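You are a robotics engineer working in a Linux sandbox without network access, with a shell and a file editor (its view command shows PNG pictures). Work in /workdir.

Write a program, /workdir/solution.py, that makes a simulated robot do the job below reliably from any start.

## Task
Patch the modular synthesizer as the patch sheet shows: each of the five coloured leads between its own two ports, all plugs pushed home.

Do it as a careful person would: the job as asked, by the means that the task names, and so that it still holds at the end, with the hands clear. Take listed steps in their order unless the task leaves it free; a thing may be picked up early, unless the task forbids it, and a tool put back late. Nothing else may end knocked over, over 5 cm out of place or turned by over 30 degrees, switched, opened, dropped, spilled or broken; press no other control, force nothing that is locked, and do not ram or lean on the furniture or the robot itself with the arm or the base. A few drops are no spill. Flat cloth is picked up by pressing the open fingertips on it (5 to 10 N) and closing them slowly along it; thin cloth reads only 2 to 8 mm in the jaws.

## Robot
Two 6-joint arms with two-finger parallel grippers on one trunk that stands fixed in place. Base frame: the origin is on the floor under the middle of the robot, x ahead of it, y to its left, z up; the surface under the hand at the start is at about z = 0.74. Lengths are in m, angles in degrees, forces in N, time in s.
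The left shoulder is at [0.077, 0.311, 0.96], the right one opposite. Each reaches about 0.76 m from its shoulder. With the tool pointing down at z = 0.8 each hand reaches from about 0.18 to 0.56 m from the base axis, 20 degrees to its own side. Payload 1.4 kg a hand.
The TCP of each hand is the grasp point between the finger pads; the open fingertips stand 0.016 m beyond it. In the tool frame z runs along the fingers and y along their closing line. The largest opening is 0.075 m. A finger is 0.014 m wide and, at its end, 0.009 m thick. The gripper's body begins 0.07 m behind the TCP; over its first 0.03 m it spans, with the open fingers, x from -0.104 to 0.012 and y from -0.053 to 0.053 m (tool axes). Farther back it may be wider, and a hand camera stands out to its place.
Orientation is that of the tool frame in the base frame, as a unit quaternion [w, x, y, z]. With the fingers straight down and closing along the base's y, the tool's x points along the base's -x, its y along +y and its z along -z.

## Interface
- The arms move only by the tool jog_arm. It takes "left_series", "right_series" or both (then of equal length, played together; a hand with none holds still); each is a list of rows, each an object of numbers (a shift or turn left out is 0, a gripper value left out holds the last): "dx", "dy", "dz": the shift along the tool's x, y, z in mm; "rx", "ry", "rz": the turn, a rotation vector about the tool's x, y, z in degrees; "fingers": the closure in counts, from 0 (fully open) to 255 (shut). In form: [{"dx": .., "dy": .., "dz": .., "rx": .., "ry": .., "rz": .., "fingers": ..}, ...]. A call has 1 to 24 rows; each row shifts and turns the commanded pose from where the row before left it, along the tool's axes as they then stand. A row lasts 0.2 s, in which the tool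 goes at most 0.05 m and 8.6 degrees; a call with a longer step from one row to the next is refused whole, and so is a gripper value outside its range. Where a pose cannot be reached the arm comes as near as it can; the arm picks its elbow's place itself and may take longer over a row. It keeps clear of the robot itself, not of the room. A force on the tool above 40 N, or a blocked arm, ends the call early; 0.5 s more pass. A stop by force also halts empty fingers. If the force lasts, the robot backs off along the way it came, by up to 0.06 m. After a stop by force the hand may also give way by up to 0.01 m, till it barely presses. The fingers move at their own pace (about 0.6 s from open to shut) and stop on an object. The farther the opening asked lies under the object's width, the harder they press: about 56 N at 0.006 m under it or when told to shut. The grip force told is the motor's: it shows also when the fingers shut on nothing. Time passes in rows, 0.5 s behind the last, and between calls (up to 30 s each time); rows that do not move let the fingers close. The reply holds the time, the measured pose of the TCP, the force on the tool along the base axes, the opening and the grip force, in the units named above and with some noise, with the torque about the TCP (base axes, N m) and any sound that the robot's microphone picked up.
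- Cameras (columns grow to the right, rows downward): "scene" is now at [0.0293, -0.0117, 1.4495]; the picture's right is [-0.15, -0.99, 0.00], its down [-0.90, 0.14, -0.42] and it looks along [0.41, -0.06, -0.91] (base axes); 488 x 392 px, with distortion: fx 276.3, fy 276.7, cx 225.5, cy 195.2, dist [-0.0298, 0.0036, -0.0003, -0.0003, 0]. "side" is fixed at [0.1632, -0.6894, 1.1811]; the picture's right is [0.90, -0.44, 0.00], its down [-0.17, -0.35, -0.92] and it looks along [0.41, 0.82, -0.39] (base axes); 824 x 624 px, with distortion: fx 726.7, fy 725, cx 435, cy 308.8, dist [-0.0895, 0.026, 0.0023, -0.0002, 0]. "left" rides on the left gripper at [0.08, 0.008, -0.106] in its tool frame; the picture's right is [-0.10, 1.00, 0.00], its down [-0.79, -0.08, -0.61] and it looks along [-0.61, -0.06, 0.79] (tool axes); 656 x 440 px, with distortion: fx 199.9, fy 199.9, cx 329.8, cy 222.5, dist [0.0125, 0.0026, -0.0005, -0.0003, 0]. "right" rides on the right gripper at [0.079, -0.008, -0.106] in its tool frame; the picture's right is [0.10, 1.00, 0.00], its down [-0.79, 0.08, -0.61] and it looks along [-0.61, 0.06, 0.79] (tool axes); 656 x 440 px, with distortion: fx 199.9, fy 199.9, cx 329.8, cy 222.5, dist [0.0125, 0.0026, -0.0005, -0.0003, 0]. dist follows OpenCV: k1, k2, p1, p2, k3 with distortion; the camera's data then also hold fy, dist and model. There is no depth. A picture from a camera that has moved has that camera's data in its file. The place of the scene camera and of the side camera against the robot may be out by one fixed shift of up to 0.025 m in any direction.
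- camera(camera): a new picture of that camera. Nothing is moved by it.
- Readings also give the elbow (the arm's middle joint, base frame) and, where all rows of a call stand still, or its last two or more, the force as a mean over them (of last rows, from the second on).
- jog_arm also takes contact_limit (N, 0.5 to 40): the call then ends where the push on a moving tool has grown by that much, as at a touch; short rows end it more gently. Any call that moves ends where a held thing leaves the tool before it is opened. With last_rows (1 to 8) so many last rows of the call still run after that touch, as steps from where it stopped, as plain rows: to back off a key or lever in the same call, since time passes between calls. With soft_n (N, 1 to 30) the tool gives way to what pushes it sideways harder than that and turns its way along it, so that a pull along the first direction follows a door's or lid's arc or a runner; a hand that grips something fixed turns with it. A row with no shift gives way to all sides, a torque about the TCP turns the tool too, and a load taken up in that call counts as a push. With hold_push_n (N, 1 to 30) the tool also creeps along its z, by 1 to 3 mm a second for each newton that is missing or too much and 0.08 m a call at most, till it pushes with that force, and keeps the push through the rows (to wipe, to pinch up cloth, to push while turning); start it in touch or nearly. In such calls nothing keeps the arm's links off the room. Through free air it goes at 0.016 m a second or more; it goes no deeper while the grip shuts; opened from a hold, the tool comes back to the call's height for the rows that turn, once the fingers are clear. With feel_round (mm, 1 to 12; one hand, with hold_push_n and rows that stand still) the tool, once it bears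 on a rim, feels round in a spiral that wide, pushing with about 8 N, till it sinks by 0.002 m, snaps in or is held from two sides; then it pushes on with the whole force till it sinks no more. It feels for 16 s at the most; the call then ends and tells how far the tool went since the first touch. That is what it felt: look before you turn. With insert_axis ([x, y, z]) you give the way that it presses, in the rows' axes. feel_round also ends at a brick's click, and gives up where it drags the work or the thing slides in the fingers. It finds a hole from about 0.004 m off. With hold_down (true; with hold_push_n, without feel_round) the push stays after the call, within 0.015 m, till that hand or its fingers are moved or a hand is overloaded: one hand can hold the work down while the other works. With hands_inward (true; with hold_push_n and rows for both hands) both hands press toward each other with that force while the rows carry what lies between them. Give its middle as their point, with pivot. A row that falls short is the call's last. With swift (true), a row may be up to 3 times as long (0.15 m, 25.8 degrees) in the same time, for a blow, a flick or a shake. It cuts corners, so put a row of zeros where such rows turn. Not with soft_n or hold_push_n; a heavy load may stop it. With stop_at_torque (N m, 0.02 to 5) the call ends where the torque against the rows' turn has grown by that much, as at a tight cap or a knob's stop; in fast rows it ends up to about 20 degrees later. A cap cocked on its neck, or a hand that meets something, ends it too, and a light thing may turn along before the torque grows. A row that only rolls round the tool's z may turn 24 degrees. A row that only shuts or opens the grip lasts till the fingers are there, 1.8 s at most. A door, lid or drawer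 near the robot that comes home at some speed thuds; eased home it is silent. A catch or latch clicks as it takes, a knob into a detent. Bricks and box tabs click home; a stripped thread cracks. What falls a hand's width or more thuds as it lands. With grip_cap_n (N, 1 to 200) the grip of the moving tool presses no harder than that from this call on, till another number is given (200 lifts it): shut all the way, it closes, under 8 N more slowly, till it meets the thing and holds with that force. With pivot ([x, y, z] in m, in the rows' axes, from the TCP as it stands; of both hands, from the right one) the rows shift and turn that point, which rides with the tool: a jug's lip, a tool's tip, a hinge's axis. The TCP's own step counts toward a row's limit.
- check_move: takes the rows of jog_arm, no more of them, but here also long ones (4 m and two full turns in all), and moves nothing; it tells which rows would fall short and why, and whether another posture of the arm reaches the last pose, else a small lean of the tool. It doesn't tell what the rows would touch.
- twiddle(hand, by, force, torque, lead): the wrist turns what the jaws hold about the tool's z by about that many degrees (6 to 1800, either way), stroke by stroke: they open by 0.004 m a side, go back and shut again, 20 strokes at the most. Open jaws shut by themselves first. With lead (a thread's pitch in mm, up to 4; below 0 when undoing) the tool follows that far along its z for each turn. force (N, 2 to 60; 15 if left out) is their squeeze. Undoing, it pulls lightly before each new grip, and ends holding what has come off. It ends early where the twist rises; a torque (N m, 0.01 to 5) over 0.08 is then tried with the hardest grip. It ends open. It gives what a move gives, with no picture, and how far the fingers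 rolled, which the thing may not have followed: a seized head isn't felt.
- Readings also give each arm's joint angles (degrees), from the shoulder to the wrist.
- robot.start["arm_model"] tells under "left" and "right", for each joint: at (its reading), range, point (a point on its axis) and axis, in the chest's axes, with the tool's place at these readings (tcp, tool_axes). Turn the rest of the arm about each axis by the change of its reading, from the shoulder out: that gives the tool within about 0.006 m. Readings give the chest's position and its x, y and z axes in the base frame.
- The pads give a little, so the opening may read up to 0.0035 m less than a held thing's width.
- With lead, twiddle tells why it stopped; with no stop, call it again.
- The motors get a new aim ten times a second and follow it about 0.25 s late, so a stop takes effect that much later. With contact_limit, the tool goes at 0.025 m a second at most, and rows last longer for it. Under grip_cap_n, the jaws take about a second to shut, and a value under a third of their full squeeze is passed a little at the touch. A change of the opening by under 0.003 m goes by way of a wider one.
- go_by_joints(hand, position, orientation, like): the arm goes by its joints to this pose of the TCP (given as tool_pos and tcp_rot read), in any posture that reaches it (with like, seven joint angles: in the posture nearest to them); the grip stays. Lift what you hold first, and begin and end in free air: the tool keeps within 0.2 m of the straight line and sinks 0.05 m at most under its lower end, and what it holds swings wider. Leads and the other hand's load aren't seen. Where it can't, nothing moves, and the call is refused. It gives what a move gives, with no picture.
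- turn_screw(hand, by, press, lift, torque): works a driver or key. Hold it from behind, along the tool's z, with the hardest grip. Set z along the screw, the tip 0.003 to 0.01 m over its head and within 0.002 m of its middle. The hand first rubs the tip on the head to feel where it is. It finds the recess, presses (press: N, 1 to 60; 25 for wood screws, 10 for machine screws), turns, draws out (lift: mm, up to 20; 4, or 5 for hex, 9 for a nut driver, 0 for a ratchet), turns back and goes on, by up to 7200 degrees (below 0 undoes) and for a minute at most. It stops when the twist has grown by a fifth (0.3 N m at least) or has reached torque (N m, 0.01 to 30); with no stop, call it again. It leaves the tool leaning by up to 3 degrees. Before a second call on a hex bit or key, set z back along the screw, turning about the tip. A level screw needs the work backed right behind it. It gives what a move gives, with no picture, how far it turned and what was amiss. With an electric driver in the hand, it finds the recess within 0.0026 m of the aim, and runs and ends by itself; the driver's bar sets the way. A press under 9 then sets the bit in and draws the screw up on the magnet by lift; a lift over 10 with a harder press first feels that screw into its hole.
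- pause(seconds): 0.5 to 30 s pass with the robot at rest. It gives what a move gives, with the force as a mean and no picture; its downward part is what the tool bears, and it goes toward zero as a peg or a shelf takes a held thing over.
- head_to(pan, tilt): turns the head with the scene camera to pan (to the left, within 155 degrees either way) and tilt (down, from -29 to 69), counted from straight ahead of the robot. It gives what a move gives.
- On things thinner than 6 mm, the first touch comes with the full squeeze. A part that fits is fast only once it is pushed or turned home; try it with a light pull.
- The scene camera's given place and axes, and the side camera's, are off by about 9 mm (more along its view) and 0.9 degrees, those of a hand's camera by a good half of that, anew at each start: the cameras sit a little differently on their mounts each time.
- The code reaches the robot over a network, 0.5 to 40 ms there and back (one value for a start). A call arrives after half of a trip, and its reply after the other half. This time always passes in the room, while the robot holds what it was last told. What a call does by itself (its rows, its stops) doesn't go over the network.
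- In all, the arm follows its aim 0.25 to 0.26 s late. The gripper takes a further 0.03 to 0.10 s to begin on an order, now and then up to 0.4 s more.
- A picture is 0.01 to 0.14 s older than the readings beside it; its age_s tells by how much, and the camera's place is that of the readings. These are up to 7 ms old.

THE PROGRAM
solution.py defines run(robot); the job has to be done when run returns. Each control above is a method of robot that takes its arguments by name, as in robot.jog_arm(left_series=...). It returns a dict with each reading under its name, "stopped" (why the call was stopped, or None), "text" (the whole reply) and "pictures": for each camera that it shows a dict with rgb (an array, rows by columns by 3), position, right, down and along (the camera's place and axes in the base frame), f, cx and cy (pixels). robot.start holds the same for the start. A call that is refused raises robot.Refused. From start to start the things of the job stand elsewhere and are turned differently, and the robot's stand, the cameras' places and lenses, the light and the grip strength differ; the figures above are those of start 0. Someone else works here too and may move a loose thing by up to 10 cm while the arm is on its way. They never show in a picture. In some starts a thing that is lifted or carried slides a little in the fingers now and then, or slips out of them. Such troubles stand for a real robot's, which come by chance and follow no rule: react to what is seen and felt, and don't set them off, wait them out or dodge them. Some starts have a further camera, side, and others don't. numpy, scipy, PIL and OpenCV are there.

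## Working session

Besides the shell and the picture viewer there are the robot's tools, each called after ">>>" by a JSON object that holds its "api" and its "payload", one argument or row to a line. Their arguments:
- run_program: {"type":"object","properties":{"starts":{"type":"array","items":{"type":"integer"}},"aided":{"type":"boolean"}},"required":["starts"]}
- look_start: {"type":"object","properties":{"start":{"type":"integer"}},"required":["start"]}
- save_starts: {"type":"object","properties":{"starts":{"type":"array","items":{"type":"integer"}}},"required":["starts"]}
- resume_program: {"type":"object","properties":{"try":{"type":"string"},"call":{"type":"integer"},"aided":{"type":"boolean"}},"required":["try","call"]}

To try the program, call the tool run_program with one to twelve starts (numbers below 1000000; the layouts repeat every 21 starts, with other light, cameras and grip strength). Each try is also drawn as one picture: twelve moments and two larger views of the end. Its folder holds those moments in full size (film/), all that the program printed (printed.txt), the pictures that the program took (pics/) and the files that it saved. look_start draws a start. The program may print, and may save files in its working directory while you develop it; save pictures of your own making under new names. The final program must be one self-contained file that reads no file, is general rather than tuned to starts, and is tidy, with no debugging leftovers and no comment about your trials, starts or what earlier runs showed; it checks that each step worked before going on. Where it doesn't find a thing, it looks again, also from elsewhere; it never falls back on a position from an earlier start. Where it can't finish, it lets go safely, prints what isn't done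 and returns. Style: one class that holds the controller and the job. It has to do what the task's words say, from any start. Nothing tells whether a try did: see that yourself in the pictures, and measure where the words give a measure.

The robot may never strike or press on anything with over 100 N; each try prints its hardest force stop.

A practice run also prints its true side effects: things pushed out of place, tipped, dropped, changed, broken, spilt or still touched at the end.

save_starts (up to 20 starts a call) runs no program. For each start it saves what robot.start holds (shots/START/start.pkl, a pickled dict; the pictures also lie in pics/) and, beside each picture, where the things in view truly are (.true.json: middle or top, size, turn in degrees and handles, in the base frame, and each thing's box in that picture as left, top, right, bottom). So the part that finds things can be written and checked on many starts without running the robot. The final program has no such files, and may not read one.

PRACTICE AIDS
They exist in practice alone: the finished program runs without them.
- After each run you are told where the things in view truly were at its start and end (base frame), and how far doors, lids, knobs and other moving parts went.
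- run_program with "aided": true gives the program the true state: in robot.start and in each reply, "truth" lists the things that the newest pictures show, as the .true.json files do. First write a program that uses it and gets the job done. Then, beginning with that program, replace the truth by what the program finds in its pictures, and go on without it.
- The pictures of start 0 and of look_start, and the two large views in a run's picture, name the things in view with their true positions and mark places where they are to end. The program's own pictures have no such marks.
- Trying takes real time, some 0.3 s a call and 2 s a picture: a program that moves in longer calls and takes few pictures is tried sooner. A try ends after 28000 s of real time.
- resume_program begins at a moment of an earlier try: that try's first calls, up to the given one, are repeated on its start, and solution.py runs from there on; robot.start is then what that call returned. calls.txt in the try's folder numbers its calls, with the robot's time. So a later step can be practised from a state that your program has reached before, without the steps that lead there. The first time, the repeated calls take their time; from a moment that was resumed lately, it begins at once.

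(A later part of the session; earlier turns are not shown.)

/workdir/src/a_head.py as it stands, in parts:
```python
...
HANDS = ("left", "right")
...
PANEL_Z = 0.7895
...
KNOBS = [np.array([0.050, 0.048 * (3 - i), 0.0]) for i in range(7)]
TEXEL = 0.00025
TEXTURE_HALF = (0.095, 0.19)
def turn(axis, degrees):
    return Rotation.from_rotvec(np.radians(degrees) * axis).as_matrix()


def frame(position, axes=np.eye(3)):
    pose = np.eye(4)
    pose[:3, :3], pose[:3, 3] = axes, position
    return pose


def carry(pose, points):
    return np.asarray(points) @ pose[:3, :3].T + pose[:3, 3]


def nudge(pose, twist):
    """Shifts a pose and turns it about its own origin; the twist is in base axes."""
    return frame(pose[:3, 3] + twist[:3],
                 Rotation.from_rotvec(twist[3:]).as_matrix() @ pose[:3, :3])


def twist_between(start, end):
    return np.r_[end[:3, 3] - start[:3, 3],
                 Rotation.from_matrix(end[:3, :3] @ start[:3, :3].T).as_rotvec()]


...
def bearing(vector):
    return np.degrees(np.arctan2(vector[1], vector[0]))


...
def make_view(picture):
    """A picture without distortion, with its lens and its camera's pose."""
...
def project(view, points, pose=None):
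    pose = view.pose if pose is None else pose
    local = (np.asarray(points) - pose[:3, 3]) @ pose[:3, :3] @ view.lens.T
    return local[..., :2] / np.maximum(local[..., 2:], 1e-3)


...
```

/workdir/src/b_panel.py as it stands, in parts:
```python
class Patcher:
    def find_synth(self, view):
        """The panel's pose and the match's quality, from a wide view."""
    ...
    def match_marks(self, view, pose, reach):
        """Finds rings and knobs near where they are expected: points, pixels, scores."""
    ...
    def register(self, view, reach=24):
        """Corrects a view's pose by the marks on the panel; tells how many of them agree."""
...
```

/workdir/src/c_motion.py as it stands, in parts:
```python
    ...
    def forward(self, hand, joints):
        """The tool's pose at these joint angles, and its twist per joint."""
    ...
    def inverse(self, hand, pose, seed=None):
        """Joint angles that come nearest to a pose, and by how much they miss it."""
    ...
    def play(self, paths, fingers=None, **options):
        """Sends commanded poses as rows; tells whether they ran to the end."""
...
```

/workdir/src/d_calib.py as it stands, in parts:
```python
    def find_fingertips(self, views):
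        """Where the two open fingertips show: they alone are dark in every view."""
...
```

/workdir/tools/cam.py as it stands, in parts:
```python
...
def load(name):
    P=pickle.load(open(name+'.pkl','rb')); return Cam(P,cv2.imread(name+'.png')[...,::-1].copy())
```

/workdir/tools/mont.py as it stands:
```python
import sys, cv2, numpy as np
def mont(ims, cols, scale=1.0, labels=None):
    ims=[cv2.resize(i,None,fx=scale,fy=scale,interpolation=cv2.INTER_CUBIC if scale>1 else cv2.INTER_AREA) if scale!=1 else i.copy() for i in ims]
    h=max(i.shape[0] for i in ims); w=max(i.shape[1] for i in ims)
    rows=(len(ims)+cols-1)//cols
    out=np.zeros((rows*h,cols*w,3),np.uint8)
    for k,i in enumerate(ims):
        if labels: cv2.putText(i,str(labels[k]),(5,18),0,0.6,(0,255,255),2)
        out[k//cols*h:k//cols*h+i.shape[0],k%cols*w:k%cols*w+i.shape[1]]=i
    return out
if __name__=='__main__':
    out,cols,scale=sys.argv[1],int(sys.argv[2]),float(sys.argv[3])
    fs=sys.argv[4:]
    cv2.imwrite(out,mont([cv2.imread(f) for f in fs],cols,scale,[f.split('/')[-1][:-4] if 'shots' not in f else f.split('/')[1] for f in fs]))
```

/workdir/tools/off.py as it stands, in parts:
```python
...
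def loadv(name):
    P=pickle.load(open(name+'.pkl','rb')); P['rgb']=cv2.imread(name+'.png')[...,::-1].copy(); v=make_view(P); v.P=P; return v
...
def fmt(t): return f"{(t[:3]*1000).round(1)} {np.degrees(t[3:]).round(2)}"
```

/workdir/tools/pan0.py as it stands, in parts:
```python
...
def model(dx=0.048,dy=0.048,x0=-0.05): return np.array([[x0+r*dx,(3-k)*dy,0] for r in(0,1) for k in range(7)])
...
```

```bash
cd /workdir && cat src/b_panel.py src/c_motion.py src/d_calib.py e2.py tools/off.py
```

```text
class Patcher:
    def find_synth(self, view):
        """The panel's pose and the match's quality, from a wide view."""
        step = 0.0025
        template = cv2.resize(blur(self.texture, 5), None, fx=TEXEL / step, fy=TEXEL / step,
                              interpolation=cv2.INTER_AREA)
        template = template - blur(template, 5)
        xs, ys = np.arange(-0.25, 0.25, step), np.arange(-0.5, 0.5, step)
        best = (-1, None)
        for yaw in range(-45, 46, 2):
            plane = frame([0.55, 0, PANEL_Z], turn(Z, yaw))
            flat = sample(view.grey, project(view, carry(plane, grid(xs, ys, 0.0))))
            place, score = peak(cv2.matchTemplate(flat - blur(flat, 5), template, cv2.TM_CCOEFF_NORMED))
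            if score > best[0]:
                middle = place[::-1] * step + (xs[0], ys[0]) + TEXTURE_HALF + (step - TEXEL) / 2 * 0
                best = (score, plane @ frame([*middle, 0]))
        return best[1], best[0]

    def render_panel(self, view, pose):
        """How the panel would look from a camera at this pose."""
        local = np.linalg.inv(pose) @ self.synth
        to_panel = np.array([[0, TEXEL, -TEXTURE_HALF[0]], [TEXEL, 0, -TEXTURE_HALF[1]], [0, 0, 1]])
        finer = np.array([[3, 0, 1], [0, 5, 2], [0, 0, 1]])
        height, width = view.grey.shape
        image = cv2.warpPerspective(self.texture, finer @ view.lens @ local[:3, [0, 1, 3]] @ to_panel,
                                    (3 * width, 5 * height), borderValue=0.3)
        return blur(cv2.resize(image, (width, height), interpolation=cv2.INTER_AREA), 0.7)

    def match_marks(self, view, pose, reach):
        """Finds rings and knobs near where they are expected: points, pixels, scores."""
        expected = self.render_panel(view, pose)
        limit = np.array(view.grey.shape[::-1])
        corners = np.array([[x, y, 0] for x in (-0.014, 0.016) for y in (-0.015, 0.015)])
        points, pixels, scores = [], [], []
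        steep = unit(pose[:3, 3] - self.synth[:3, 3])[2] > 0.5
        for mark in list(PORTS.values()) + KNOBS * int(steep):
            point = carry(self.synth, mark)
            box = project(view, carry(self.synth, mark + corners), pose)
            low, high = np.floor(box.min(0) - 2).astype(int), np.ceil(box.max(0) + 3).astype(int)
            if (low < 0).any() or (high > limit).any() or (high - low).min() < 6:
                continue
            first, last = np.maximum(low - reach, 0), np.minimum(high + reach, limit)
            place, score = peak(cv2.matchTemplate(
                view.grey[first[1]:last[1], first[0]:last[0]],
                expected[low[1]:high[1], low[0]:high[0]], cv2.TM_CCOEFF_NORMED))
            if score > 0.5:
                points.append(point)
                pixels.append(project(view, point, pose) + place + first - low)
                scores.append(score)
        return np.array(points), np.array(pixels), np.array(scores)

    def register(self, view, reach=24):
        """Corrects a view's pose by the marks on the panel; tells how many of them agree."""
        pose = view.pose
        spread = np.r_[[0.012] * 3, [0.05] * 3]
        for reach, slack in ((reach, 2.5), (7, 1.2), (3, 0.7)):
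            points, pixels, scores = self.match_marks(view, pose, reach)
            if len(points) < 4:
                return 0
            now = project(view, points, pose)
            slopes = np.stack([(project(view, points, nudge(pose, 1e-3 * d)) - now) * 1e3
                               for d in np.diag(spread)], axis=-1)
            triples = np.array(list(combinations(range(len(points)), 3)))
            a, b = slopes[triples].reshape(-1, 6, 6), (pixels - now)[triples].reshape(-1, 6, 1)
            a_t = a.transpose(0, 2, 1)
            guesses = np.linalg.solve(a_t @ a + 0.3 * np.eye(6), a_t @ b)[..., 0]
            misses = np.linalg.norm(np.einsum("nij,gj->gni", slopes, guesses) - (pixels - now), axis=-1)
            votes = np.maximum(1 - (misses / (1.5 * slack)) ** 2, 0) @ scores - 0.05 * (guesses ** 2).sum(1)
            good = misses[votes.argmax()] < 1.5 * slack
            offset = twist_between(view.pose, pose) / spread

            def residuals(x):
                miss = project(view, points[good], nudge(pose, x * spread)) - pixels[good]
                return np.r_[(miss * scores[good, None] ** 2).ravel(), 0.15 * (x + offset)]
            pose = nudge(pose, spread * least_squares(residuals, np.zeros(6), loss="soft_l1", f_scale=0.3).x)
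        misses = np.linalg.norm(project(view, points, pose) - pixels, axis=1)
        count = int((misses < 0.8).sum())
        view.misses = misses; view.scores = scores
        if count >= 5:
            view.pose = pose
        return count

    def __init__(self, robot):
        self.robot = robot
        self.texture = draw_panel()
        self.synth = None
        self.sounds = []
        self.arms = {}
        for hand in HANDS:
            model = robot.start["arm_model"][hand]
            chest = np.array(robot.start["chest position"])
            used = [0, 1, 3, 4, 5, 6]
            self.arms[hand] = SimpleNamespace(
                zero=np.radians(model["at"])[used], limits=np.radians(model["range"])[used],
                points=np.array(model["point"])[used] + chest, axes=unit(np.array(model["axis"])[used]),
                tool=frame(np.array(model["tcp"]) + chest,
                           Rotation.from_matrix(np.array(model["tool_axes"]).T).as_matrix()))
        self.take_readings(robot.start)
        for arm in self.arms.values():
            arm.command = arm.read

    def forward(self, hand, joints):
        """The tool's pose at these joint angles, and its twist per joint."""
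        arm = self.arms[hand]
        turns = Rotation.from_rotvec(arm.axes * (joints - arm.zero)[:, None]).as_matrix()
        moved, points, axes = np.eye(4), [], []
        for point, axis, rotation in zip(arm.points, arm.axes, turns):
            points.append(carry(moved, point))
            axes.append(moved[:3, :3] @ axis)
            moved = moved @ frame(point - rotation @ point, rotation)
        pose = moved @ arm.tool
        return pose, np.vstack([np.cross(axes, pose[:3, 3] - points).T, np.transpose(axes)])

    def inverse(self, hand, pose, seed=None):
        """Joint angles that come nearest to a pose, and by how much they miss it."""
        arm = self.arms[hand]
        joints = np.radians([0, 30, 100, 30, 90, 0]) if seed is None else seed
        weights = np.r_[1, 1, 1, 0.2, 0.2, 0.2]
        low, high = arm.limits.T + np.radians([[1, 1, 15, 1, 1, 1], [-1] * 6])
        for _ in range(40):
            reached, slopes = self.forward(hand, joints)
            miss = weights * twist_between(reached, pose)
            if np.linalg.norm(miss) < 2e-5:
                break
            slopes = slopes * weights[:, None]
            step = np.linalg.solve(slopes.T @ slopes + 1e-5 * np.eye(6), slopes.T @ miss)
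            joints = np.clip(joints + step * min(1, 0.35 / abs(step).max()), low, high)
        return joints, np.linalg.norm(miss)

    def take_readings(self, reply):
        for hand, arm in self.arms.items():
            w, x, y, z = reply[hand + "_tcp_rot"]
            arm.read = frame(reply[hand + "_tool_pos"], Rotation.from_quat([x, y, z, w]).as_matrix())
            told = np.radians(reply[hand + "_joint angles"])[[0, 1, 3, 4, 5, 6]]
            arm.joints = self.inverse(hand, arm.read, told)[0]
            arm.width = reply[hand + "_width"]
            arm.force = np.array(reply[hand + "_force"])
        self.sounds += [line for line in reply["text"].splitlines() if line.startswith("heard")]

    def play(self, paths, fingers=None, **options):
        """Sends commanded poses as rows; tells whether they ran to the end."""
        for first in range(0, max(map(len, paths.values())), 24):
            series = {}
            for hand, path in paths.items():
                arm, rows = self.arms[hand], []
                for pose in path[first:first + 24]:
                    step = np.linalg.inv(arm.command) @ pose
                    values = np.r_[1000 * step[:3, 3], Rotation.from_matrix(step[:3, :3]).as_rotvec(degrees=True)]
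                    rows.append(dict(zip(("dx", "dy", "dz", "rx", "ry", "rz"), map(float, values))))
                    arm.command = pose
                if fingers is not None:
                    rows[0]["fingers"] = fingers
                series[hand + "_series"] = rows
            reply = self.robot.jog_arm(**series, **options)
            self.take_readings(reply)
            if reply["stopped"]:
                for hand in paths:
                    self.arms[hand].command = self.arms[hand].read
                return False
        return True

    def find_fingertips(self, views):
        """Where the two open fingertips show: they alone are dark in every view."""
        grey = np.max([view.grey / np.median(view.grey) for view in views], axis=0)
        cx, cy = views[0].lens[:2, 2].astype(int)
        top, left, zoom = cy - 70, cx - 100, 4
        grey = cv2.resize(grey[top:cy + 40, left:cx + 100], None, fx=zoom, fy=zoom, interpolation=cv2.INTER_CUBIC)
        dark, light = np.percentile(grey[-30 * zoom:], 15), np.median(grey[:50 * zoom])
        _, labels = cv2.connectedComponents((grey < 0.55 * dark + 0.45 * light).astype(np.uint8))
        tips = []
        for first in (0, 100 * zoom):
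            half = labels[:, first:first + 100 * zoom]
            counts = np.bincount(half[-1], minlength=2)
            rows, columns = np.nonzero(half == 1 + counts[1:].argmax())
            if not len(rows):
                return None
            apex = np.array([first + columns[rows < rows.min() + 2 * zoom].mean(), rows.min()])
            tips.append((apex + 0.5) / zoom - 0.5 + (left, top))
        return np.array(tips)

import pickle
def run(robot):
    s=Patcher(robot); log=[]
    def pic(cam,tag=''):
        r=robot.camera(camera=cam); P=dict(r['pictures'][cam]); P['truth']=r.get('truth')
        if cam in HANDS: a=s.arms[cam]; P.update(read=a.read,joints=a.joints,command=a.command,force=a.force)
        n=f"{len(log):03d}_{cam}_{tag}"; log.append(n)
        cv2.imwrite(n+'.png',P['rgb'][...,::-1]); pickle.dump({k:v for k,v in P.items() if k!='rgb'},open(n+'.pkl','wb')); return P
    def go(h,T):
        a=s.arms[h]; t=twist_between(a.command,T); n=int(max(1,np.ceil(np.linalg.norm(t[:3])/.04),np.ceil(np.linalg.norm(t[3:])/.13)))
        s.play({h:[nudge(a.command,t*k/n) for k in range(1,n+1)]})
        print(h,'cmd-read q',np.degrees(s.inverse(h,T,a.joints)[0]-a.joints).round(2),'mm',(1000*(T-a.read)[:3,3]).round(1),np.degrees(a.joints).round(),a.force)
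    for h in HANDS:
        T=tool_pose([0.33,0.3*SIDE[h],0.98],0,5); x,y,z,w=Rotation.from_matrix(T[:3,:3]).as_quat()
        r=robot.go_by_joints(hand=h,position=list(map(float,T[:3,3])),orientation=[float(v) for v in(w,x,y,z)]); s.take_readings(r); s.arms[h].command=T; print(r['time'],[l for l in r['text'].split('\n') if not l.startswith(('left_','right_'))]); go(h,T)
    robot.head_to(pan=0,tilt=58)
    c=s.find_synth(make_view(pic('scene')))[0][:3,3]; print(c)
    for h in HANDS:
        g=SIDE[h]; pic(h,'park')
        for p,yaw,pit in(([.42,.2,.95],-20,10),([.38,.05,.86],0,15),([.38,.05,.80],0,15),([.38,.05,.78],0,15),([.36,.06,.85],-50,58),([.40,.02,.85],-50,58),([.40,.02,.83],-70,58)):
            go(h,tool_pose(np.array(p)*[1,g,1],yaw*g,pit)); pic(h)
        for d in([-.08,0,.07],[-.02,0,.07],[-.02,0,.04],[-.016,0,.04],[-.016,.004,.04],[-.02,-.002,.04],[-.02,0,.045],[-.06,0,.035]):
            go(h,tool_pose(c+d+Y*.048*g,-30*g,58)); pic(h,'port')
        go(h,tool_pose([0.33,0.3*g,0.98],0,5))
import sys,glob,pickle,json,time,numpy as np,cv2
sys.path.insert(0,'/workdir/tools')
from mont import mont
np.set_printoptions(precision=4,suppress=True,linewidth=200)
exec(''.join(open(f).read() for f in sorted(glob.glob('/workdir/src/[a-y]_*.py'))))
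def loadv(name):
    P=pickle.load(open(name+'.pkl','rb')); P['rgb']=cv2.imread(name+'.png')[...,::-1].copy(); v=make_view(P); v.P=P; return v
def bare():
    s=Patcher.__new__(Patcher); s.texture=draw_panel(); return s
def show(rgb,g=0.7): return np.ascontiguousarray((255*rgb.clip(0,1)**g).astype(np.uint8)[...,::-1])
def fmt(t): return f"{(t[:3]*1000).round(1)} {np.degrees(t[3:]).round(2)}"
```

```bash
cd /workdir && cat tools/dev.py tools/dev2.py tools/mont.py tools/zoom.py; ls runs/017_start13 runs/016_start1 shots/0 shots/0/pics; nproc; free -g
```

```text
import numpy as np, pickle, cv2
from scipy.spatial.transform import Rotation as Ro
np.set_printoptions(precision=4,suppress=True,linewidth=200)
X,Y,Z=np.eye(3)
DOWN=np.array([[-1,0,0],[0,1,0],[0,0,-1.]])
def rot(axis,deg): return Ro.from_rotvec(np.asarray(axis,float)/np.linalg.norm(axis)*np.radians(deg)).as_matrix()
def tool(yaw,pitch): return rot(Z,yaw)@rot(Y,-pitch)@DOWN
class Dev:
    def __init__(s,robot):
        s.robot=robot; s.r=robot.start; s.n=0; s.truth=robot.start.get('truth')
    def pose(s,h):
        w,x,y,z=s.r[h+'_tcp_rot']
        return np.array(s.r[h+'_tool_pos']),Ro.from_quat([x,y,z,w]).as_matrix()
    def rows(s,p0,R0,poses):
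        out=[]
        for p,R in poses:
            d=R0.T@(p-p0)*1000; v=Ro.from_matrix(R0.T@R).as_rotvec(degrees=True)
            out.append(dict(zip(('dx','dy','dz','rx','ry','rz'),map(float,np.r_[d,v])))); p0,R0=p,R
        return out
    def jog(s,h,rows,**kw):
        for i in range(0,len(rows),24):
            s.r=s.robot.jog_arm(**{h+'_series':rows[i:i+24]},**kw)
            if s.r['stopped']: print('  STOP',s.r['stopped']); break
        for l in s.r['text'].split('\n'):
            if not l.startswith(('time','left_','right_','chest','head')) and 'joints allow' not in l: print('  >',l)
        return s.r
    def move(s,h,p=None,R=None,step=0.03,turn=6,fingers=None,fix=0,**kw):
        for k in range(fix+1):
            p0,R0=s.pose(h)
            p=p0 if p is None else np.array(p,float); R=R0 if R is None else R
            v=Ro.from_matrix(R@R0.T).as_rotvec()
            n=int(max(1,np.ceil(np.linalg.norm(p-p0)/step),np.ceil(np.degrees(np.linalg.norm(v))/turn)))
            rows=s.rows(p0,R0,[(p0+(p-p0)*t,Ro.from_rotvec(v*t).as_matrix()@R0) for t in np.arange(1,n+1)/n])
            if fingers is not None: rows[0]['fingers']=fingers
            s.jog(h,rows,**kw)
        return s.r
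    def grip(s,h,c,**kw): return s.jog(h,[{'fingers':c}],**kw)
    def show(s,h,tag=''):
        p,R=s.pose(h)
        print(f"{tag} t={s.r['time']} {h} p={p} z={R[:,2].round(2)} F={s.r[h+'_force']} w={s.r[h+'_width']} g={s.r[h+'_grasp_force']} q={s.r[h+'_joint angles']}")
    def pic(s,cam,tag=None):
        r=s.robot.camera(camera=cam); P=dict(r['pictures'][cam]); s.truth=r.get('truth')
        P['truth']=s.truth; P['read']={k:v for k,v in s.r.items() if k not in('pictures','text','truth')}
        name=f"{s.n:03d}_{cam}_{tag or ''}"; s.n+=1
        cv2.imwrite(name+'.png',P['rgb'][...,::-1]); pickle.dump({k:v for k,v in P.items() if k!='rgb'},open(name+'.pkl','wb'))
        return P
    def plugs(s,col):
        return [t for t in s.truth if t['name']==col+' plug']
    def both(s,pl,Rl,pr,Rr,step=0.02,turn=5):
        S={}; n=1
        for h,p,R in(('left',pl,Rl),('right',pr,Rr)):
            p0,R0=s.pose(h); v=Ro.from_matrix(R@R0.T).as_rotvec(); S[h]=(p0,R0,np.array(p),v)
            n=int(max(n,np.ceil(np.linalg.norm(p-p0)/step),np.ceil(np.degrees(np.linalg.norm(v))/turn)))
        n=min(n,24)
        s.r=s.robot.jog_arm(**{h+'_series':s.rows(p0,R0,[(p0+(p-p0)*t,Ro.from_rotvec(v*t).as_matrix()@R0) for t in np.arange(1,n+1)/n]) for h,(p0,R0,p,v) in S.items()})
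        if s.r['stopped']: print('  STOP',s.r['stopped'])
        return s.r
class Dev2(Dev):
    def __init__(s,robot):
        Dev.__init__(s,robot); s.cmd={h:s.pose(h) for h in('left','right')}
    def go(s,step=0.03,turn=7,fingers=None,**T):
        W={}
        for h,(p,R) in T.items():
            p0,R0=s.cmd[h]; W[h]=(p0,R0,np.array(p,float)-p0,Ro.from_matrix(R@R0.T).as_rotvec())
        n=int(max(1,*[np.ceil(max(np.linalg.norm(d)/step,np.degrees(np.linalg.norm(v))/turn)) for _,_,d,v in W.values()]))
        P={h:[(p0+d*t,Ro.from_rotvec(v*t).as_matrix()@R0) for t in np.arange(1,n+1)/n] for h,(p0,R0,d,v) in W.items()}
        for i in range(0,n,24):
            kw={h+'_series':s.rows(*s.cmd[h],P[h][i:i+24]) for h in P}
            if fingers is not None:
                for v in kw.values(): v[0]['fingers']=fingers
            s.r=s.robot.jog_arm(**kw)
            for h in P: s.cmd[h]=P[h][i:i+24][-1]
            for l in s.r['text'].split('\n'):
                if not l.startswith(('time','left_','right_','chest','head','stops so')) and 'joints allow' not in l: print('  >',l)
            if s.r['stopped'] or 'out of reach' in s.r['text']:
                for h in P: s.cmd[h]=s.pose(h)
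            if s.r['stopped']: return False
        return True
    def tp(s,col='red'): print('   ',[(t['centre'],(t['yaw']+270)%360-180,t['tilt']) for t in s.plugs(col)])
import sys, cv2, numpy as np
def mont(ims, cols, scale=1.0, labels=None):
    ims=[cv2.resize(i,None,fx=scale,fy=scale,interpolation=cv2.INTER_CUBIC if scale>1 else cv2.INTER_AREA) if scale!=1 else i.copy() for i in ims]
    h=max(i.shape[0] for i in ims); w=max(i.shape[1] for i in ims)
    rows=(len(ims)+cols-1)//cols
    out=np.zeros((rows*h,cols*w,3),np.uint8)
    for k,i in enumerate(ims):
        if labels: cv2.putText(i,str(labels[k]),(5,18),0,0.6,(0,255,255),2)
        out[k//cols*h:k//cols*h+i.shape[0],k%cols*w:k%cols*w+i.shape[1]]=i
    return out
if __name__=='__main__':
    out,cols,scale=sys.argv[1],int(sys.argv[2]),float(sys.argv[3])
    fs=sys.argv[4:]
    cv2.imwrite(out,mont([cv2.imread(f) for f in fs],cols,scale,[f.split('/')[-1][:-4] if 'shots' not in f else f.split('/')[1] for f in fs]))
# zoom.py run hand size scale files... : crops about the TCP
import sys,glob; sys.path.insert(0,'/workdir/tools')
from cam import *
from mont import mont
run,h,size,cols=sys.argv[1],sys.argv[2],int(sys.argv[3]),int(sys.argv[4])
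run=glob.glob(f'/workdir/runs/{run}*')[0]
fs=[f for pat in (sys.argv[5:] or ['']) for f in sorted(glob.glob(f'{run}/*{pat}*.pkl'))]
ims=[];L=[]
for f in fs:
    c=load(f[:-4]); u=c.proj(np.array(c.P['read'][h+'_tool_pos']))
    sz=size if 'side' in f else size*3//4
    im=cv2.getRectSubPix(c.rgb[...,::-1].copy(),(sz,sz),(float(u[0]),float(u[1])))
    im=cv2.resize(im,(400,400),interpolation=cv2.INTER_CUBIC); ims.append((255*(im/255.)**0.7).astype(np.uint8)); L.append(f.split('/')[-1][:-4])
cv2.imwrite('/workdir/v/a.png',mont(ims,cols,1,L))
runs/016_start1:
000_side_a.pkl
000_side_a.png
001_side_b.pkl
001_side_b.png
002_side_c.pkl
002_side_c.png
003_side_d.pkl
003_side_d.png
004_side_e.pkl
004_side_e.png
005_right_e.pkl
005_right_e.png
006_left_e.pkl
006_left_e.png
calls.txt
film
film.png
pics
printed.txt
solution.py

runs/017_start13:
000_scene_.pkl
000_scene_.png
001_left_park.pkl
001_left_park.png
002_left_.pkl
002_left_.png
003_left_.pkl
003_left_.png
004_left_.pkl
004_left_.png
005_left_.pkl
005_left_.png
006_left_.pkl
006_left_.png
007_left_.pkl
007_left_.png
008_left_.pkl
008_left_.png
009_left_port.pkl
009_left_port.png
010_left_port.pkl
010_left_port.png
011_left_port.pkl
011_left_port.png
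012_left_port.pkl
012_left_port.png
013_left_port.pkl
013_left_port.png
014_left_port.pkl
014_left_port.png
015_left_port.pkl
015_left_port.png
016_left_port.pkl
016_left_port.png
017_right_park.pkl
017_right_park.png
018_right_.pkl
018_right_.png
019_right_.pkl
019_right_.png
020_right_.pkl
020_right_.png
021_right_.pkl
021_right_.png
022_right_.pkl
022_right_.png
023_right_.pkl
023_right_.png
024_right_.pkl
024_right_.png
025_right_port.pkl
025_right_port.png
026_right_port.pkl
026_right_port.png
027_right_port.pkl
027_right_port.png
028_right_port.pkl
028_right_port.png
029_right_port.pkl
029_right_port.png
030_right_port.pkl
030_right_port.png
031_right_port.pkl
031_right_port.png
032_right_port.pkl
032_right_port.png
calls.txt
film
film.png
pics
printed.txt
solution.py

shots/0:
pics
start.pkl

shots/0/pics:
000_left.json
000_left.png
000_left.true.json
000_right.json
000_right.png
000_right.true.json
000_scene.json
000_scene.png
000_scene.true.json
000_side.json
000_side.png
000_side.true.json
2
               total        used        free      shared  buff/cache   available
Mem:               3           0           3           0           0           3
Swap:              0           0           0
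```

View /workdir/start0/pics/000_scene.png

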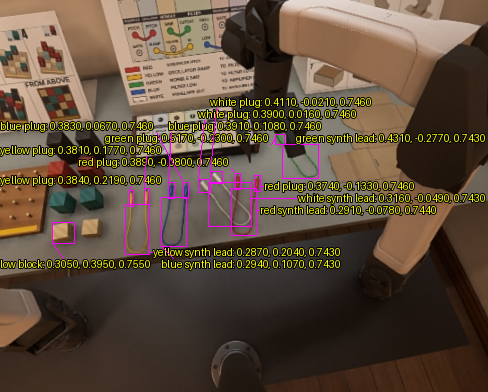

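View /workdir/start0/pics/000_side.png

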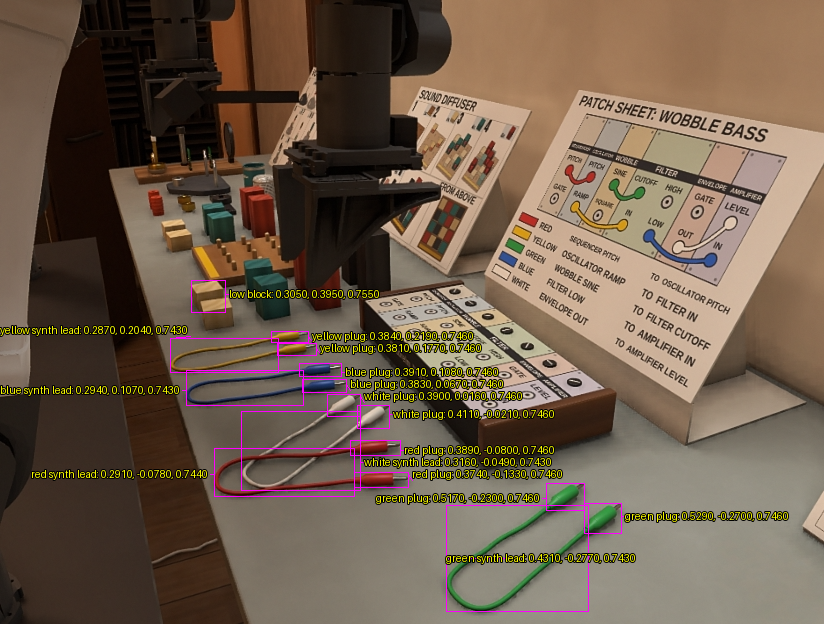

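```bash
cd /workdir && python - <<'E'
import re
s=open('src/b_panel.py').read()
s=s.replace(" + (step - TEXEL) / 2 * 0","")
i=s.index("    def register(")
s=s[:i]+'''    def register(self, view, reach=24):
        """The marks of the panel (its own axes) that agree on one camera pose, and their pixels."""
        pose = view.pose
        spread = np.r_[[0.012] * 3, [0.05] * 3]
        for reach, slack in ((reach, 2.5), (7, 1.2), (3, 0.7)):
            points, pixels, scores = self.match_marks(view, pose, reach)
            if len(points) < 4:
                return None
            now = project(view, points, pose)
            slopes = np.stack([(project(view, points, nudge(pose, 1e-3 * d)) - now) * 1e3
                               for d in np.diag(spread)], axis=-1)
            triples = np.array(list(combinations(range(len(points)), 3)))
            a, b = slopes[triples].reshape(-1, 6, 6), (pixels - now)[triples].reshape(-1, 6, 1)
            a_t = a.transpose(0, 2, 1)
            guesses = np.linalg.solve(a_t @ a + 0.3 * np.eye(6), a_t @ b)[..., 0]
            misses = np.linalg.norm(np.einsum("nij,gj->gni", slopes, guesses) - (pixels - now), axis=-1)
            votes = np.maximum(1 - (misses / (1.5 * slack)) ** 2, 0) @ scores - 0.05 * (guesses ** 2).sum(1)
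            good = misses[votes.argmax()] < 1.5 * slack
            offset = twist_between(view.pose, pose) / spread

            def residuals(x):
                miss = project(view, points[good], nudge(pose, x * spread)) - pixels[good]
                return np.r_[(miss * scores[good, None] ** 2).ravel(), 0.15 * (x + offset)]
            pose = nudge(pose, spread * least_squares(residuals, np.zeros(6), loss="soft_l1", f_scale=0.3).x)
        good = np.linalg.norm(project(view, points, pose) - pixels, axis=1) < 0.8
        if good.sum() < 5:
            return None
        return SimpleNamespace(points=carry(np.linalg.inv(self.synth), points[good]), pixels=pixels[good],
                               scores=scores[good], pose=pose)
'''
open('src/b_panel.py','w').write(s)
E
cat > /tmp/fit.py <<'E'
exec(open('/workdir/tools/off.py').read())
class R: pass
for run in (13,14):
    r=R(); r.start=pickle.load(open(f'shots/{run}/start.pkl','rb')); s=Patcher(r)
    d=f'runs/017_start{run}'; names=sorted(f[:-4] for f in glob.glob(d+'/*.pkl'))
    tr=[t for t in loadv(names[0]).P['truth'] if 'synth' in t['name'] and 'lead' not in t['name']]; 
    s.synth=s.find_synth(loadv(names[0]))[0]; print(s.synth[:2,3],bearing(s.synth[:3,0]))
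    D=[]
    for n in names[1:]:
        v=loadv(n); h=n.split('/')[-1].split('_')[1]
        m=s.register(v,40)
        D.append((h,v,m,n)); 
    print([0 if m is None else len(m.points) for h,v,m,n in D])
    pickle.dump([(h,v.P['joints'],np.linalg.inv(v.P['read'])@v.pose,v.lens,None if m is None else (m.points,m.pixels,m.scores,np.linalg.inv(s.synth)@m.pose),v.P['command']) for h,v,m,n in D],open(f'/tmp/reg{run}.pkl','wb'))
    for h in HANDS:
        print(h,s.find_fingertips([v for hh,v,m,n in D if hh==h][:4]))
E
python /tmp/fit.py
```

```text
[ 0.5691 -0.1168] 3.0000000000000004
[13, 8, 7, 0, 5, 10, 12, 9, 14, 11, 12, 11, 0, 0, 0, 6, 13, 14, 7, 5, 0, 9, 8, 0, 14, 12, 11, 13, 13, 6, 13, 14]
left [[267.2222 204.125 ]
 [379.877  195.375 ]]
right [[274.5987 198.375 ]
 [385.2126 207.625 ]]
[ 0.5748 -0.0468] 3.0000000000000004
[12, 6, 6, 0, 0, 9, 13, 8, 7, 0, 0, 0, 0, 0, 0, 6, 12, 14, 7, 5, 0, 12, 7, 8, 5, 11, 13, 13, 6, 9, 12, 6]
left [[261.6745 193.375 ]
 [381.3692 182.875 ]]
right [[271.2144 193.375 ]
 [381.8871 203.125 ]]
```

```bash
cd /workdir && python - <<'E'
s=open('src/a_head.py').read()
s=s.replace('''TEXEL = 0.00025''','''FINGERTIPS = np.array([[0.0065, -0.0393, 0.016], [0.0065, 0.0393, 0.016]])

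# What is estimated from the pictures: the synthesizer's x, y and turn, and for each arm its
# joints' fixed errors, their play, and the error of its camera's mount.
SYNTH = slice(0, 3)
OFFSET = {"left": slice(3, 9), "right": slice(21, 27)}
PLAY = {"left": slice(9, 15), "right": slice(27, 33)}
MOUNT = {"left": slice(15, 21), "right": slice(33, 39)}
SYNTH_SPREAD = np.array([0.02, 0.02, 0.04])
PLAY_SPREAD = np.radians([0.2, 0.2, 0.2, 0.3, 0.3, 0.3])
ARM_SPREAD = np.r_[np.radians([1.5, 1.5, 1.5, 3, 3, 3]), PLAY_SPREAD, [0.006] * 3, [0.007] * 3]

TEXEL = 0.00025''')
open('src/a_head.py','w').write(s)
s=open('src/c_motion.py').read()
s=s.replace('''        self.synth = None
''','''        self.state = np.zeros(39)
        self.doubt = np.diag(np.r_[SYNTH_SPREAD, ARM_SPREAD, ARM_SPREAD] ** 2)
''')
s=s.replace('''        for arm in self.arms.values():
            arm.command = arm.read
''','''        for hand, arm in self.arms.items():
            arm.command = arm.read
            arm.mount = np.linalg.inv(arm.read) @ make_view(robot.start["pictures"][hand]).pose
''')
s=s.replace('''            self.arms[hand] = SimpleNamespace(
''','''            self.arms[hand] = SimpleNamespace(
                joints=np.radians(model["at"])[used],
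''')
s=s.replace('''            arm.joints = self.inverse(hand, arm.read, told)[0]
''','''            joints = self.inverse(hand, arm.read, told)[0]
            self.forget_play(hand, joints - arm.joints)
            arm.joints = joints
''')
open('src/c_motion.py','w').write(s)
s=open('src/d_calib.py').read()
s='''
    @property
    def synth(self):
        return frame([*self.state[:2], PANEL_Z], turn(Z, np.degrees(self.state[2])))

    def pose(self, hand):
        """Where the tool truly is, as far as the pictures have shown."""
        return self.forward(hand, self.arms[hand].joints + self.state[OFFSET[hand]] + self.state[PLAY[hand]])[0]

    def mount(self, hand):
        return nudge(self.arms[hand].mount, self.state[MOUNT[hand]])

    def forget_play(self, hand, travel):
        """The farther a joint has turned, the less is known of where it lies in its play."""
        kept = np.ones(len(self.state))
        kept[PLAY[hand]] = np.exp(-abs(travel) / 0.03)
        self.state *= kept
        self.doubt *= np.outer(kept, kept)
        self.doubt[PLAY[hand], PLAY[hand]] += np.diag((1 - kept[PLAY[hand]] ** 2) * PLAY_SPREAD ** 2)

    def forget_synth(self, pose):
        self.state[SYNTH] = *pose[:2, 3], np.radians(bearing(pose[:3, 0]))
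        self.doubt[SYNTH], self.doubt[:, SYNTH] = 0, 0
        self.doubt[SYNTH, SYNTH] = np.diag(SYNTH_SPREAD ** 2)

    def learn(self, misses, parts):
        """A Kalman step on misses (in standard deviations) that depend on these parts of the state."""
        before = self.state.copy()
        for _ in range(3):
            now = misses()
            slopes = np.zeros((len(now), len(before)))
            for k in np.r_[parts]:
                self.state[k] += 1e-5
                slopes[:, k] = (misses() - now) / 1e-5
                self.state[k] -= 1e-5
            gain = np.linalg.solve(slopes @ self.doubt @ slopes.T + np.eye(len(now)), slopes @ self.doubt).T
            self.state = before + gain @ (slopes @ (self.state - before) - now)
        step = self.state - before
        surprise = step @ np.linalg.solve(self.doubt + 1e-14 * np.eye(len(step)), step)
        self.doubt = self.doubt - gain @ slopes @ self.doubt
        self.doubt = (self.doubt + self.doubt.T) / 2
        return surprise

    def learn_from_panel(self, hand, view, marks):
        def misses():
            pixels = project(view, carry(self.synth, marks.points), self.pose(hand) @ self.mount(hand))
            return ((pixels - marks.pixels) * marks.scores[:, None] ** 2).ravel() / 0.2
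        return self.learn(misses, (SYNTH, OFFSET[hand], PLAY[hand], MOUNT[hand]))

    def learn_from_fingertips(self, hand, view, pixels):
        self.learn(lambda: (project(view, FINGERTIPS, self.mount(hand)) - pixels).ravel() / 0.5, (MOUNT[hand],))
'''+s
open('src/d_calib.py','w').write(s)
E
cat >> tools/off.py <<'E'
class Rb: pass
def fresh(start):
    r=Rb(); r.start=pickle.load(open(f'/workdir/shots/{start}/start.pkl','rb')); return Patcher(r)
E
cat > /tmp/fit.py <<'E'
exec(open('/workdir/tools/off.py').read())
for run in (13,14):
    s=fresh(run)
    d=f'runs/017_start{run}'; names=sorted(f[:-4] for f in glob.glob(d+'/*.pkl'))
    s.forget_synth(s.find_synth(loadv(names[0]))[0])
    V={h:[loadv(n) for n in names if '_'+h in n] for h in HANDS}
    for h in HANDS: s.learn_from_fingertips(h,V[h][0],s.find_fingertips(V[h][:4])); print(fmt(s.state[MOUNT[h]]))
    for k in range(16):
      for h in HANDS:
        v=V[h][k]; a=s.arms[h]; s.forget_play(h,v.P['joints']-a.joints); a.joints=v.P['joints']
        T0=s.pose(h); S0=s.synth; v.pose=T0@s.mount(h); m=s.register(v,30 if k<2 else 12)
        if m is None: print(k,h,'none'); continue
        sp=s.learn_from_panel(h,v,m)
        print(k,h[0],len(m.points),round(sp,1),fmt(twist_between(np.linalg.inv(S0)@T0,np.linalg.inv(s.synth)@s.pose(h))),np.degrees(s.state[PLAY[h]]).round(2))
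    print(s.state[:2],np.degrees(s.state[2]))
    for h in HANDS: print(np.degrees(s.state[OFFSET[h]]).round(2),fmt(s.state[MOUNT[h]]))
E
python /tmp/fit.py
```

```text
[-1.2  4.8  3. ] [ 0.05  0.01 -0.2 ]
[2.1 1.2 2.2] [-0.01  0.03 -0.01]
0 l 13 1.5 [12.   1.8 -3. ] [-2.13  2.37 -1.33] [-0.    0.01  0.01  0.01 -0.02 -0.  ]
0 r 14 2.6 [ 1.3 -0.4  2.3] [ 3.08 -1.11 -2.84] [-0.02 -0.   -0.01 -0.   -0.03  0.02]
1 l 8 1.9 [2.8 3.2 0.1] [ 0.12 -0.08  0.26] [-0.13  0.01 -0.01 -0.04  0.03 -0.  ]
1 r 14 1.3 [-2.  -0.2 -2.7] [-0.13  0.4   0.1 ] [-0.    0.07  0.09  0.09  0.03 -0.05]
2 l 7 2.6 [2.6 4.  3. ] [ 0.41  0.13 -0.08] [-0.06 -0.02 -0.01  0.05  0.09 -0.14]
2 r 7 2.3 [-1.5 -1.7 -2.6] [-0.54  0.42  0.29] [ 0.03  0.12  0.11  0.08  0.11 -0.16]
3 l 5 3.6 [ 0.5 -1.  -0.3] [-0.02  0.03 -0.22] [-0.02  0.1  -0.1  -0.06  0.02 -0.25]
3 r 5 2.2 [-1.6 -2.  -1. ] [-0.17  0.49 -0.01] [-0.03  0.06  0.12  0.2   0.1  -0.13]
4 l 5 3.9 [ 1.4  0.1 -0.1] [ 0.04 -0.05  0.06] [-0.07  0.12 -0.15 -0.05  0.09 -0.26]
4 right none
5 l 12 7.1 [-2.8  2.8 -0.4] [-0.18  0.07 -0.12] [-0.08 -0.11  0.2   0.21 -0.   -0.01]
5 r 9 3.3 [-3.5 -0.2 -2. ] [-0.07  0.59  0.1 ] [ 0.09  0.07  0.15  0.28 -0.08  0.1 ]
6 l 12 1.0 [0.7 0.6 0.3] [ 0.04 -0.17 -0.07] [-0.1  -0.05  0.01  0.03 -0.05 -0.14]
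6 r 8 3.7 [-1.3 -1.9 -1.4] [-0.16  0.29  0.15] [-0.06 -0.03  0.18  0.21 -0.14 -0.04]
7 l 10 4.7 [-3.   0.8  0.1] [-0.1   0.26 -0.17] [ 0.05 -0.13  0.19  0.18 -0.09  0.08]
7 r 6 4.8 [-2.9 -0.5 -1.6] [-0.28  0.65 -0.22] [ 0.1  -0.04  0.18  0.35  0.14  0.17]
8 l 14 4.2 [-1.5 -0.8 -1.9] [ 0.35 -0.13 -0.02] [ 0.19  0.12  0.06 -0.06  0.26 -0.1 ]
8 r 14 11.3 [1.2 1.2 0.8] [ 0.45 -0.07  0.71] [-0.1   0.13 -0.1   0.   -0.66 -0.12]
9 l 11 5.8 [-3.3 -1.8 -1.1] [ 0.12  0.15 -0.04] [ 0.32 -0.05  0.13  0.13  0.24  0.14]
9 r 12 2.9 [0.5 0.9 0.1] [ 0.32 -0.02  0.2 ] [-0.06  0.11 -0.06 -0.15 -0.61  0.06]
10 l 12 7.9 [-0.6 -0.4 -0.9] [ 0.3   0.07 -0.07] [ 0.42  0.12 -0.06  0.22  0.36  0.03]
10 r 12 2.9 [ 0.3 -0.1 -1.2] [-0.03  0.17  0.04] [-0.08  0.21 -0.16  0.03 -0.6   0.  ]
11 l 11 0.5 [-0.1 -0.1 -0.4] [-0.04  0.01  0.01] [ 0.41  0.12 -0.02  0.14  0.33  0.08]
11 r 12 1.4 [ 0.4  0.3 -0.1] [-0.02 -0.03 -0.01] [-0.04  0.22 -0.18 -0.01 -0.47  0.01]
12 l 11 3.0 [-0.7 -0.3 -0.7] [ 0.08  0.05 -0.05] [0.39 0.16 0.01 0.14 0.29 0.07]
12 r 13 10.3 [ 0.7 -2.1  0.4] [ 0.15 -0.09 -0.08] [-0.31  0.22 -0.18 -0.06 -0.63  0.01]
13 l 12 2.7 [1.4 1.6 0.2] [ 0.02 -0.07  0.21] [0.15 0.14 0.02 0.1  0.3  0.05]
13 r 12 8.9 [-0.2  2.5 -0.1] [0.09 0.06 0.18] [-0.01  0.27 -0.16 -0.08 -0.48  0.12]
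14 l 11 2.1 [-0.3 -0.1 -1.1] [ 0.05  0.07 -0.01] [0.18 0.22 0.01 0.07 0.3  0.06]
14 r 13 7.4 [ 0.  -1.8 -1. ] [-0.11  0.07 -0.04] [-0.19  0.28 -0.16 -0.02 -0.53 -0.05]
15 l 8 3.9 [-0.2 -0.5 -2.1] [ 0.23  0.05 -0.28] [ 0.07  0.3  -0.1  -0.06 -0.04 -0.19]
15 r 14 4.3 [ 0.4 -1.1 -0.5] [ 0.16  0.09 -0.04] [-0.33  0.15 -0.07  0.   -0.55 -0.01]
[ 0.5573 -0.1084] 4.2425216424693994
[-2.52 -0.5   1.56  1.16 -2.45 -2.47] [-1.3  4.   1.6] [-0.29  0.26 -0.2 ]
[-0.06 -0.4   0.49 -0.13 -2.95  2.78] [2.  0.8 2.4] [-0.16 -0.   -0.06]
[-12.    4.9   5.5] [-0.06 -0.08 -0.05]
[-1.2  3.2  0.3] [ 0.02 -0.01 -0.1 ]
0 l 12 1.3 [15.5 -2.6  5.7] [ 1.42 -0.74 -0.14] [ 0.   -0.01 -0.01  0.01  0.01  0.  ]
0 r 12 1.4 [-0.9 -1.3  7.9] [-1.6  -2.63 -0.86] [ 0.   -0.02 -0.01 -0.01  0.01  0.  ]
1 l 6 2.9 [ 1.1  0.2 -1.6] [ 0.3  -0.32  0.34] [-0.02  0.06  0.01 -0.07  0.17  0.11]
1 r 14 7.4 [ 3.   1.7 -7.2] [-0.09 -0.2   0.3 ] [ 0.06  0.15  0.04 -0.2   0.13 -0.06]
2 l 6 4.2 [ 1.8  0.9 -2.4] [ 0.78  0.41 -0.21] [ 0.03  0.13  0.05  0.08  0.19 -0.13]
2 r 7 3.3 [ 1.  -2.3 -2.5] [-0.64  0.48  0.14] [-0.03  0.15  0.07  0.05  0.17 -0.15]
3 left none
3 r 5 0.9 [-1.5 -1.1 -0.2] [-0.17  0.25  0.04] [-0.03 -0.02  0.08  0.19  0.18 -0.14]
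4 left none
4 right none
5 l 9 7.0 [-1.9  4.  -1.6] [ 0.42 -0.32 -0.03] [-0.05  0.    0.2   0.23  0.16 -0.27]
5 r 12 6.0 [-3.1 -2.3 -1. ] [-0.25 -0.11  0.14] [ 0.01 -0.02  0.16  0.3   0.02 -0.2 ]
6 l 14 11.0 [ 0.6  2.9 -2.1] [ 0.29  0.04 -0.26] [-0.24 -0.02  0.23 -0.04 -0.07 -0.46]
6 r 10 4.2 [-0.2 -2.7 -1.7] [-0.25  0.26 -0.05] [-0.18 -0.01  0.16  0.2  -0.02 -0.26]
7 l 10 4.3 [-1.5  0.1 -1.1] [ 0.37 -0.03  0.26] [ 0.15 -0.01  0.09  0.18  0.31 -0.02]
7 r 7 3.3 [-1.9 -1.3 -0.7] [-0.09  0.41  0.01] [-0.04 -0.12  0.2   0.28 -0.05  0.01]
8 l 13 6.1 [ 0.6  1.5 -2. ] [ 0.48 -0.2  -0.19] [-0.1   0.15  0.1  -0.18 -0.09 -0.46]
8 r 14 1.8 [-1.2  1.5 -1. ] [-0.05  0.08  0.44] [ 0.12 -0.01  0.09  0.07 -0.23 -0.13]
9 l 9 1.2 [-0.3 -0.3 -1.5] [ 0.12  0.05 -0.24] [ 0.    0.14  0.01 -0.06 -0.15 -0.3 ]
9 r 11 0.8 [-0.4  1.2 -0.8] [0.08 0.09 0.24] [ 0.08  0.09  0.   -0.04 -0.23 -0.06]
10 l 11 4.0 [-0.8 -0.7 -1.4] [ 0.13  0.13 -0.18] [ 0.09  0.14 -0.02  0.03 -0.18 -0.35]
10 r 13 1.9 [-0.2 -0.7 -0.6] [-0.11  0.1  -0.08] [ 0.05  0.02  0.03  0.09 -0.16 -0.1 ]
11 l 11 1.1 [ 0.  -0.3 -0.5] [-0.07  0.02 -0.02] [ 0.09  0.18 -0.04 -0.05 -0.2  -0.27]
11 r 13 3.0 [-0.2  0.6 -0.4] [0.02 0.04 0.  ] [ 0.11  0.07 -0.    0.06 -0.11 -0.04]
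12 l 11 1.6 [-0.3 -0.3 -0.7] [ 0.07  0.02 -0.04] [ 0.11  0.25 -0.03 -0.08 -0.12 -0.25]
12 r 13 7.3 [ 0.6 -2.3 -0.2] [-0.04 -0.04 -0.13] [-0.14  0.06  0.04  0.01 -0.18 -0.12]
13 l 11 5.0 [1.4 2.1 0.4] [ 0.04 -0.04  0.23] [-0.13  0.19 -0.04 -0.03 -0.09 -0.28]
13 r 13 5.4 [-1.   2.2 -0.6] [-0.04  0.1   0.18] [ 0.13  0.09  0.03  0.06 -0.07 -0.09]
14 l 11 2.2 [-0.2 -0.3 -1.1] [ 0.01  0.08 -0.06] [-0.11  0.28 -0.07 -0.06 -0.13 -0.26]
14 r 13 3.3 [ 0.3 -0.8 -0.5] [ 0.08  0.04 -0.06] [ 0.01  0.13  0.04 -0.04 -0.16 -0.04]
15 l 12 3.5 [ 0.2  1.1 -1.8] [ 0.12  0.08 -0.16] [-0.18  0.19  0.07 -0.13 -0.27 -0.32]
15 r 11 1.2 [-0.6 -1.2 -0.7] [-0.08  0.09 -0.19] [-0.07 -0.03  0.16 -0.    0.03 -0.  ]
[ 0.5683 -0.035 ] 3.8905079023747042
[-0.6   0.36 -0.69 -0.18  1.46 -0.32] [-11.7   4.2   4.8] [-0.36 -0.08 -0.06]
[ 0.75  0.03 -0.49 -2.03  1.3   0.45] [-1.5  3.9 -0.6] [ 0.27  0.23 -0.13]
```

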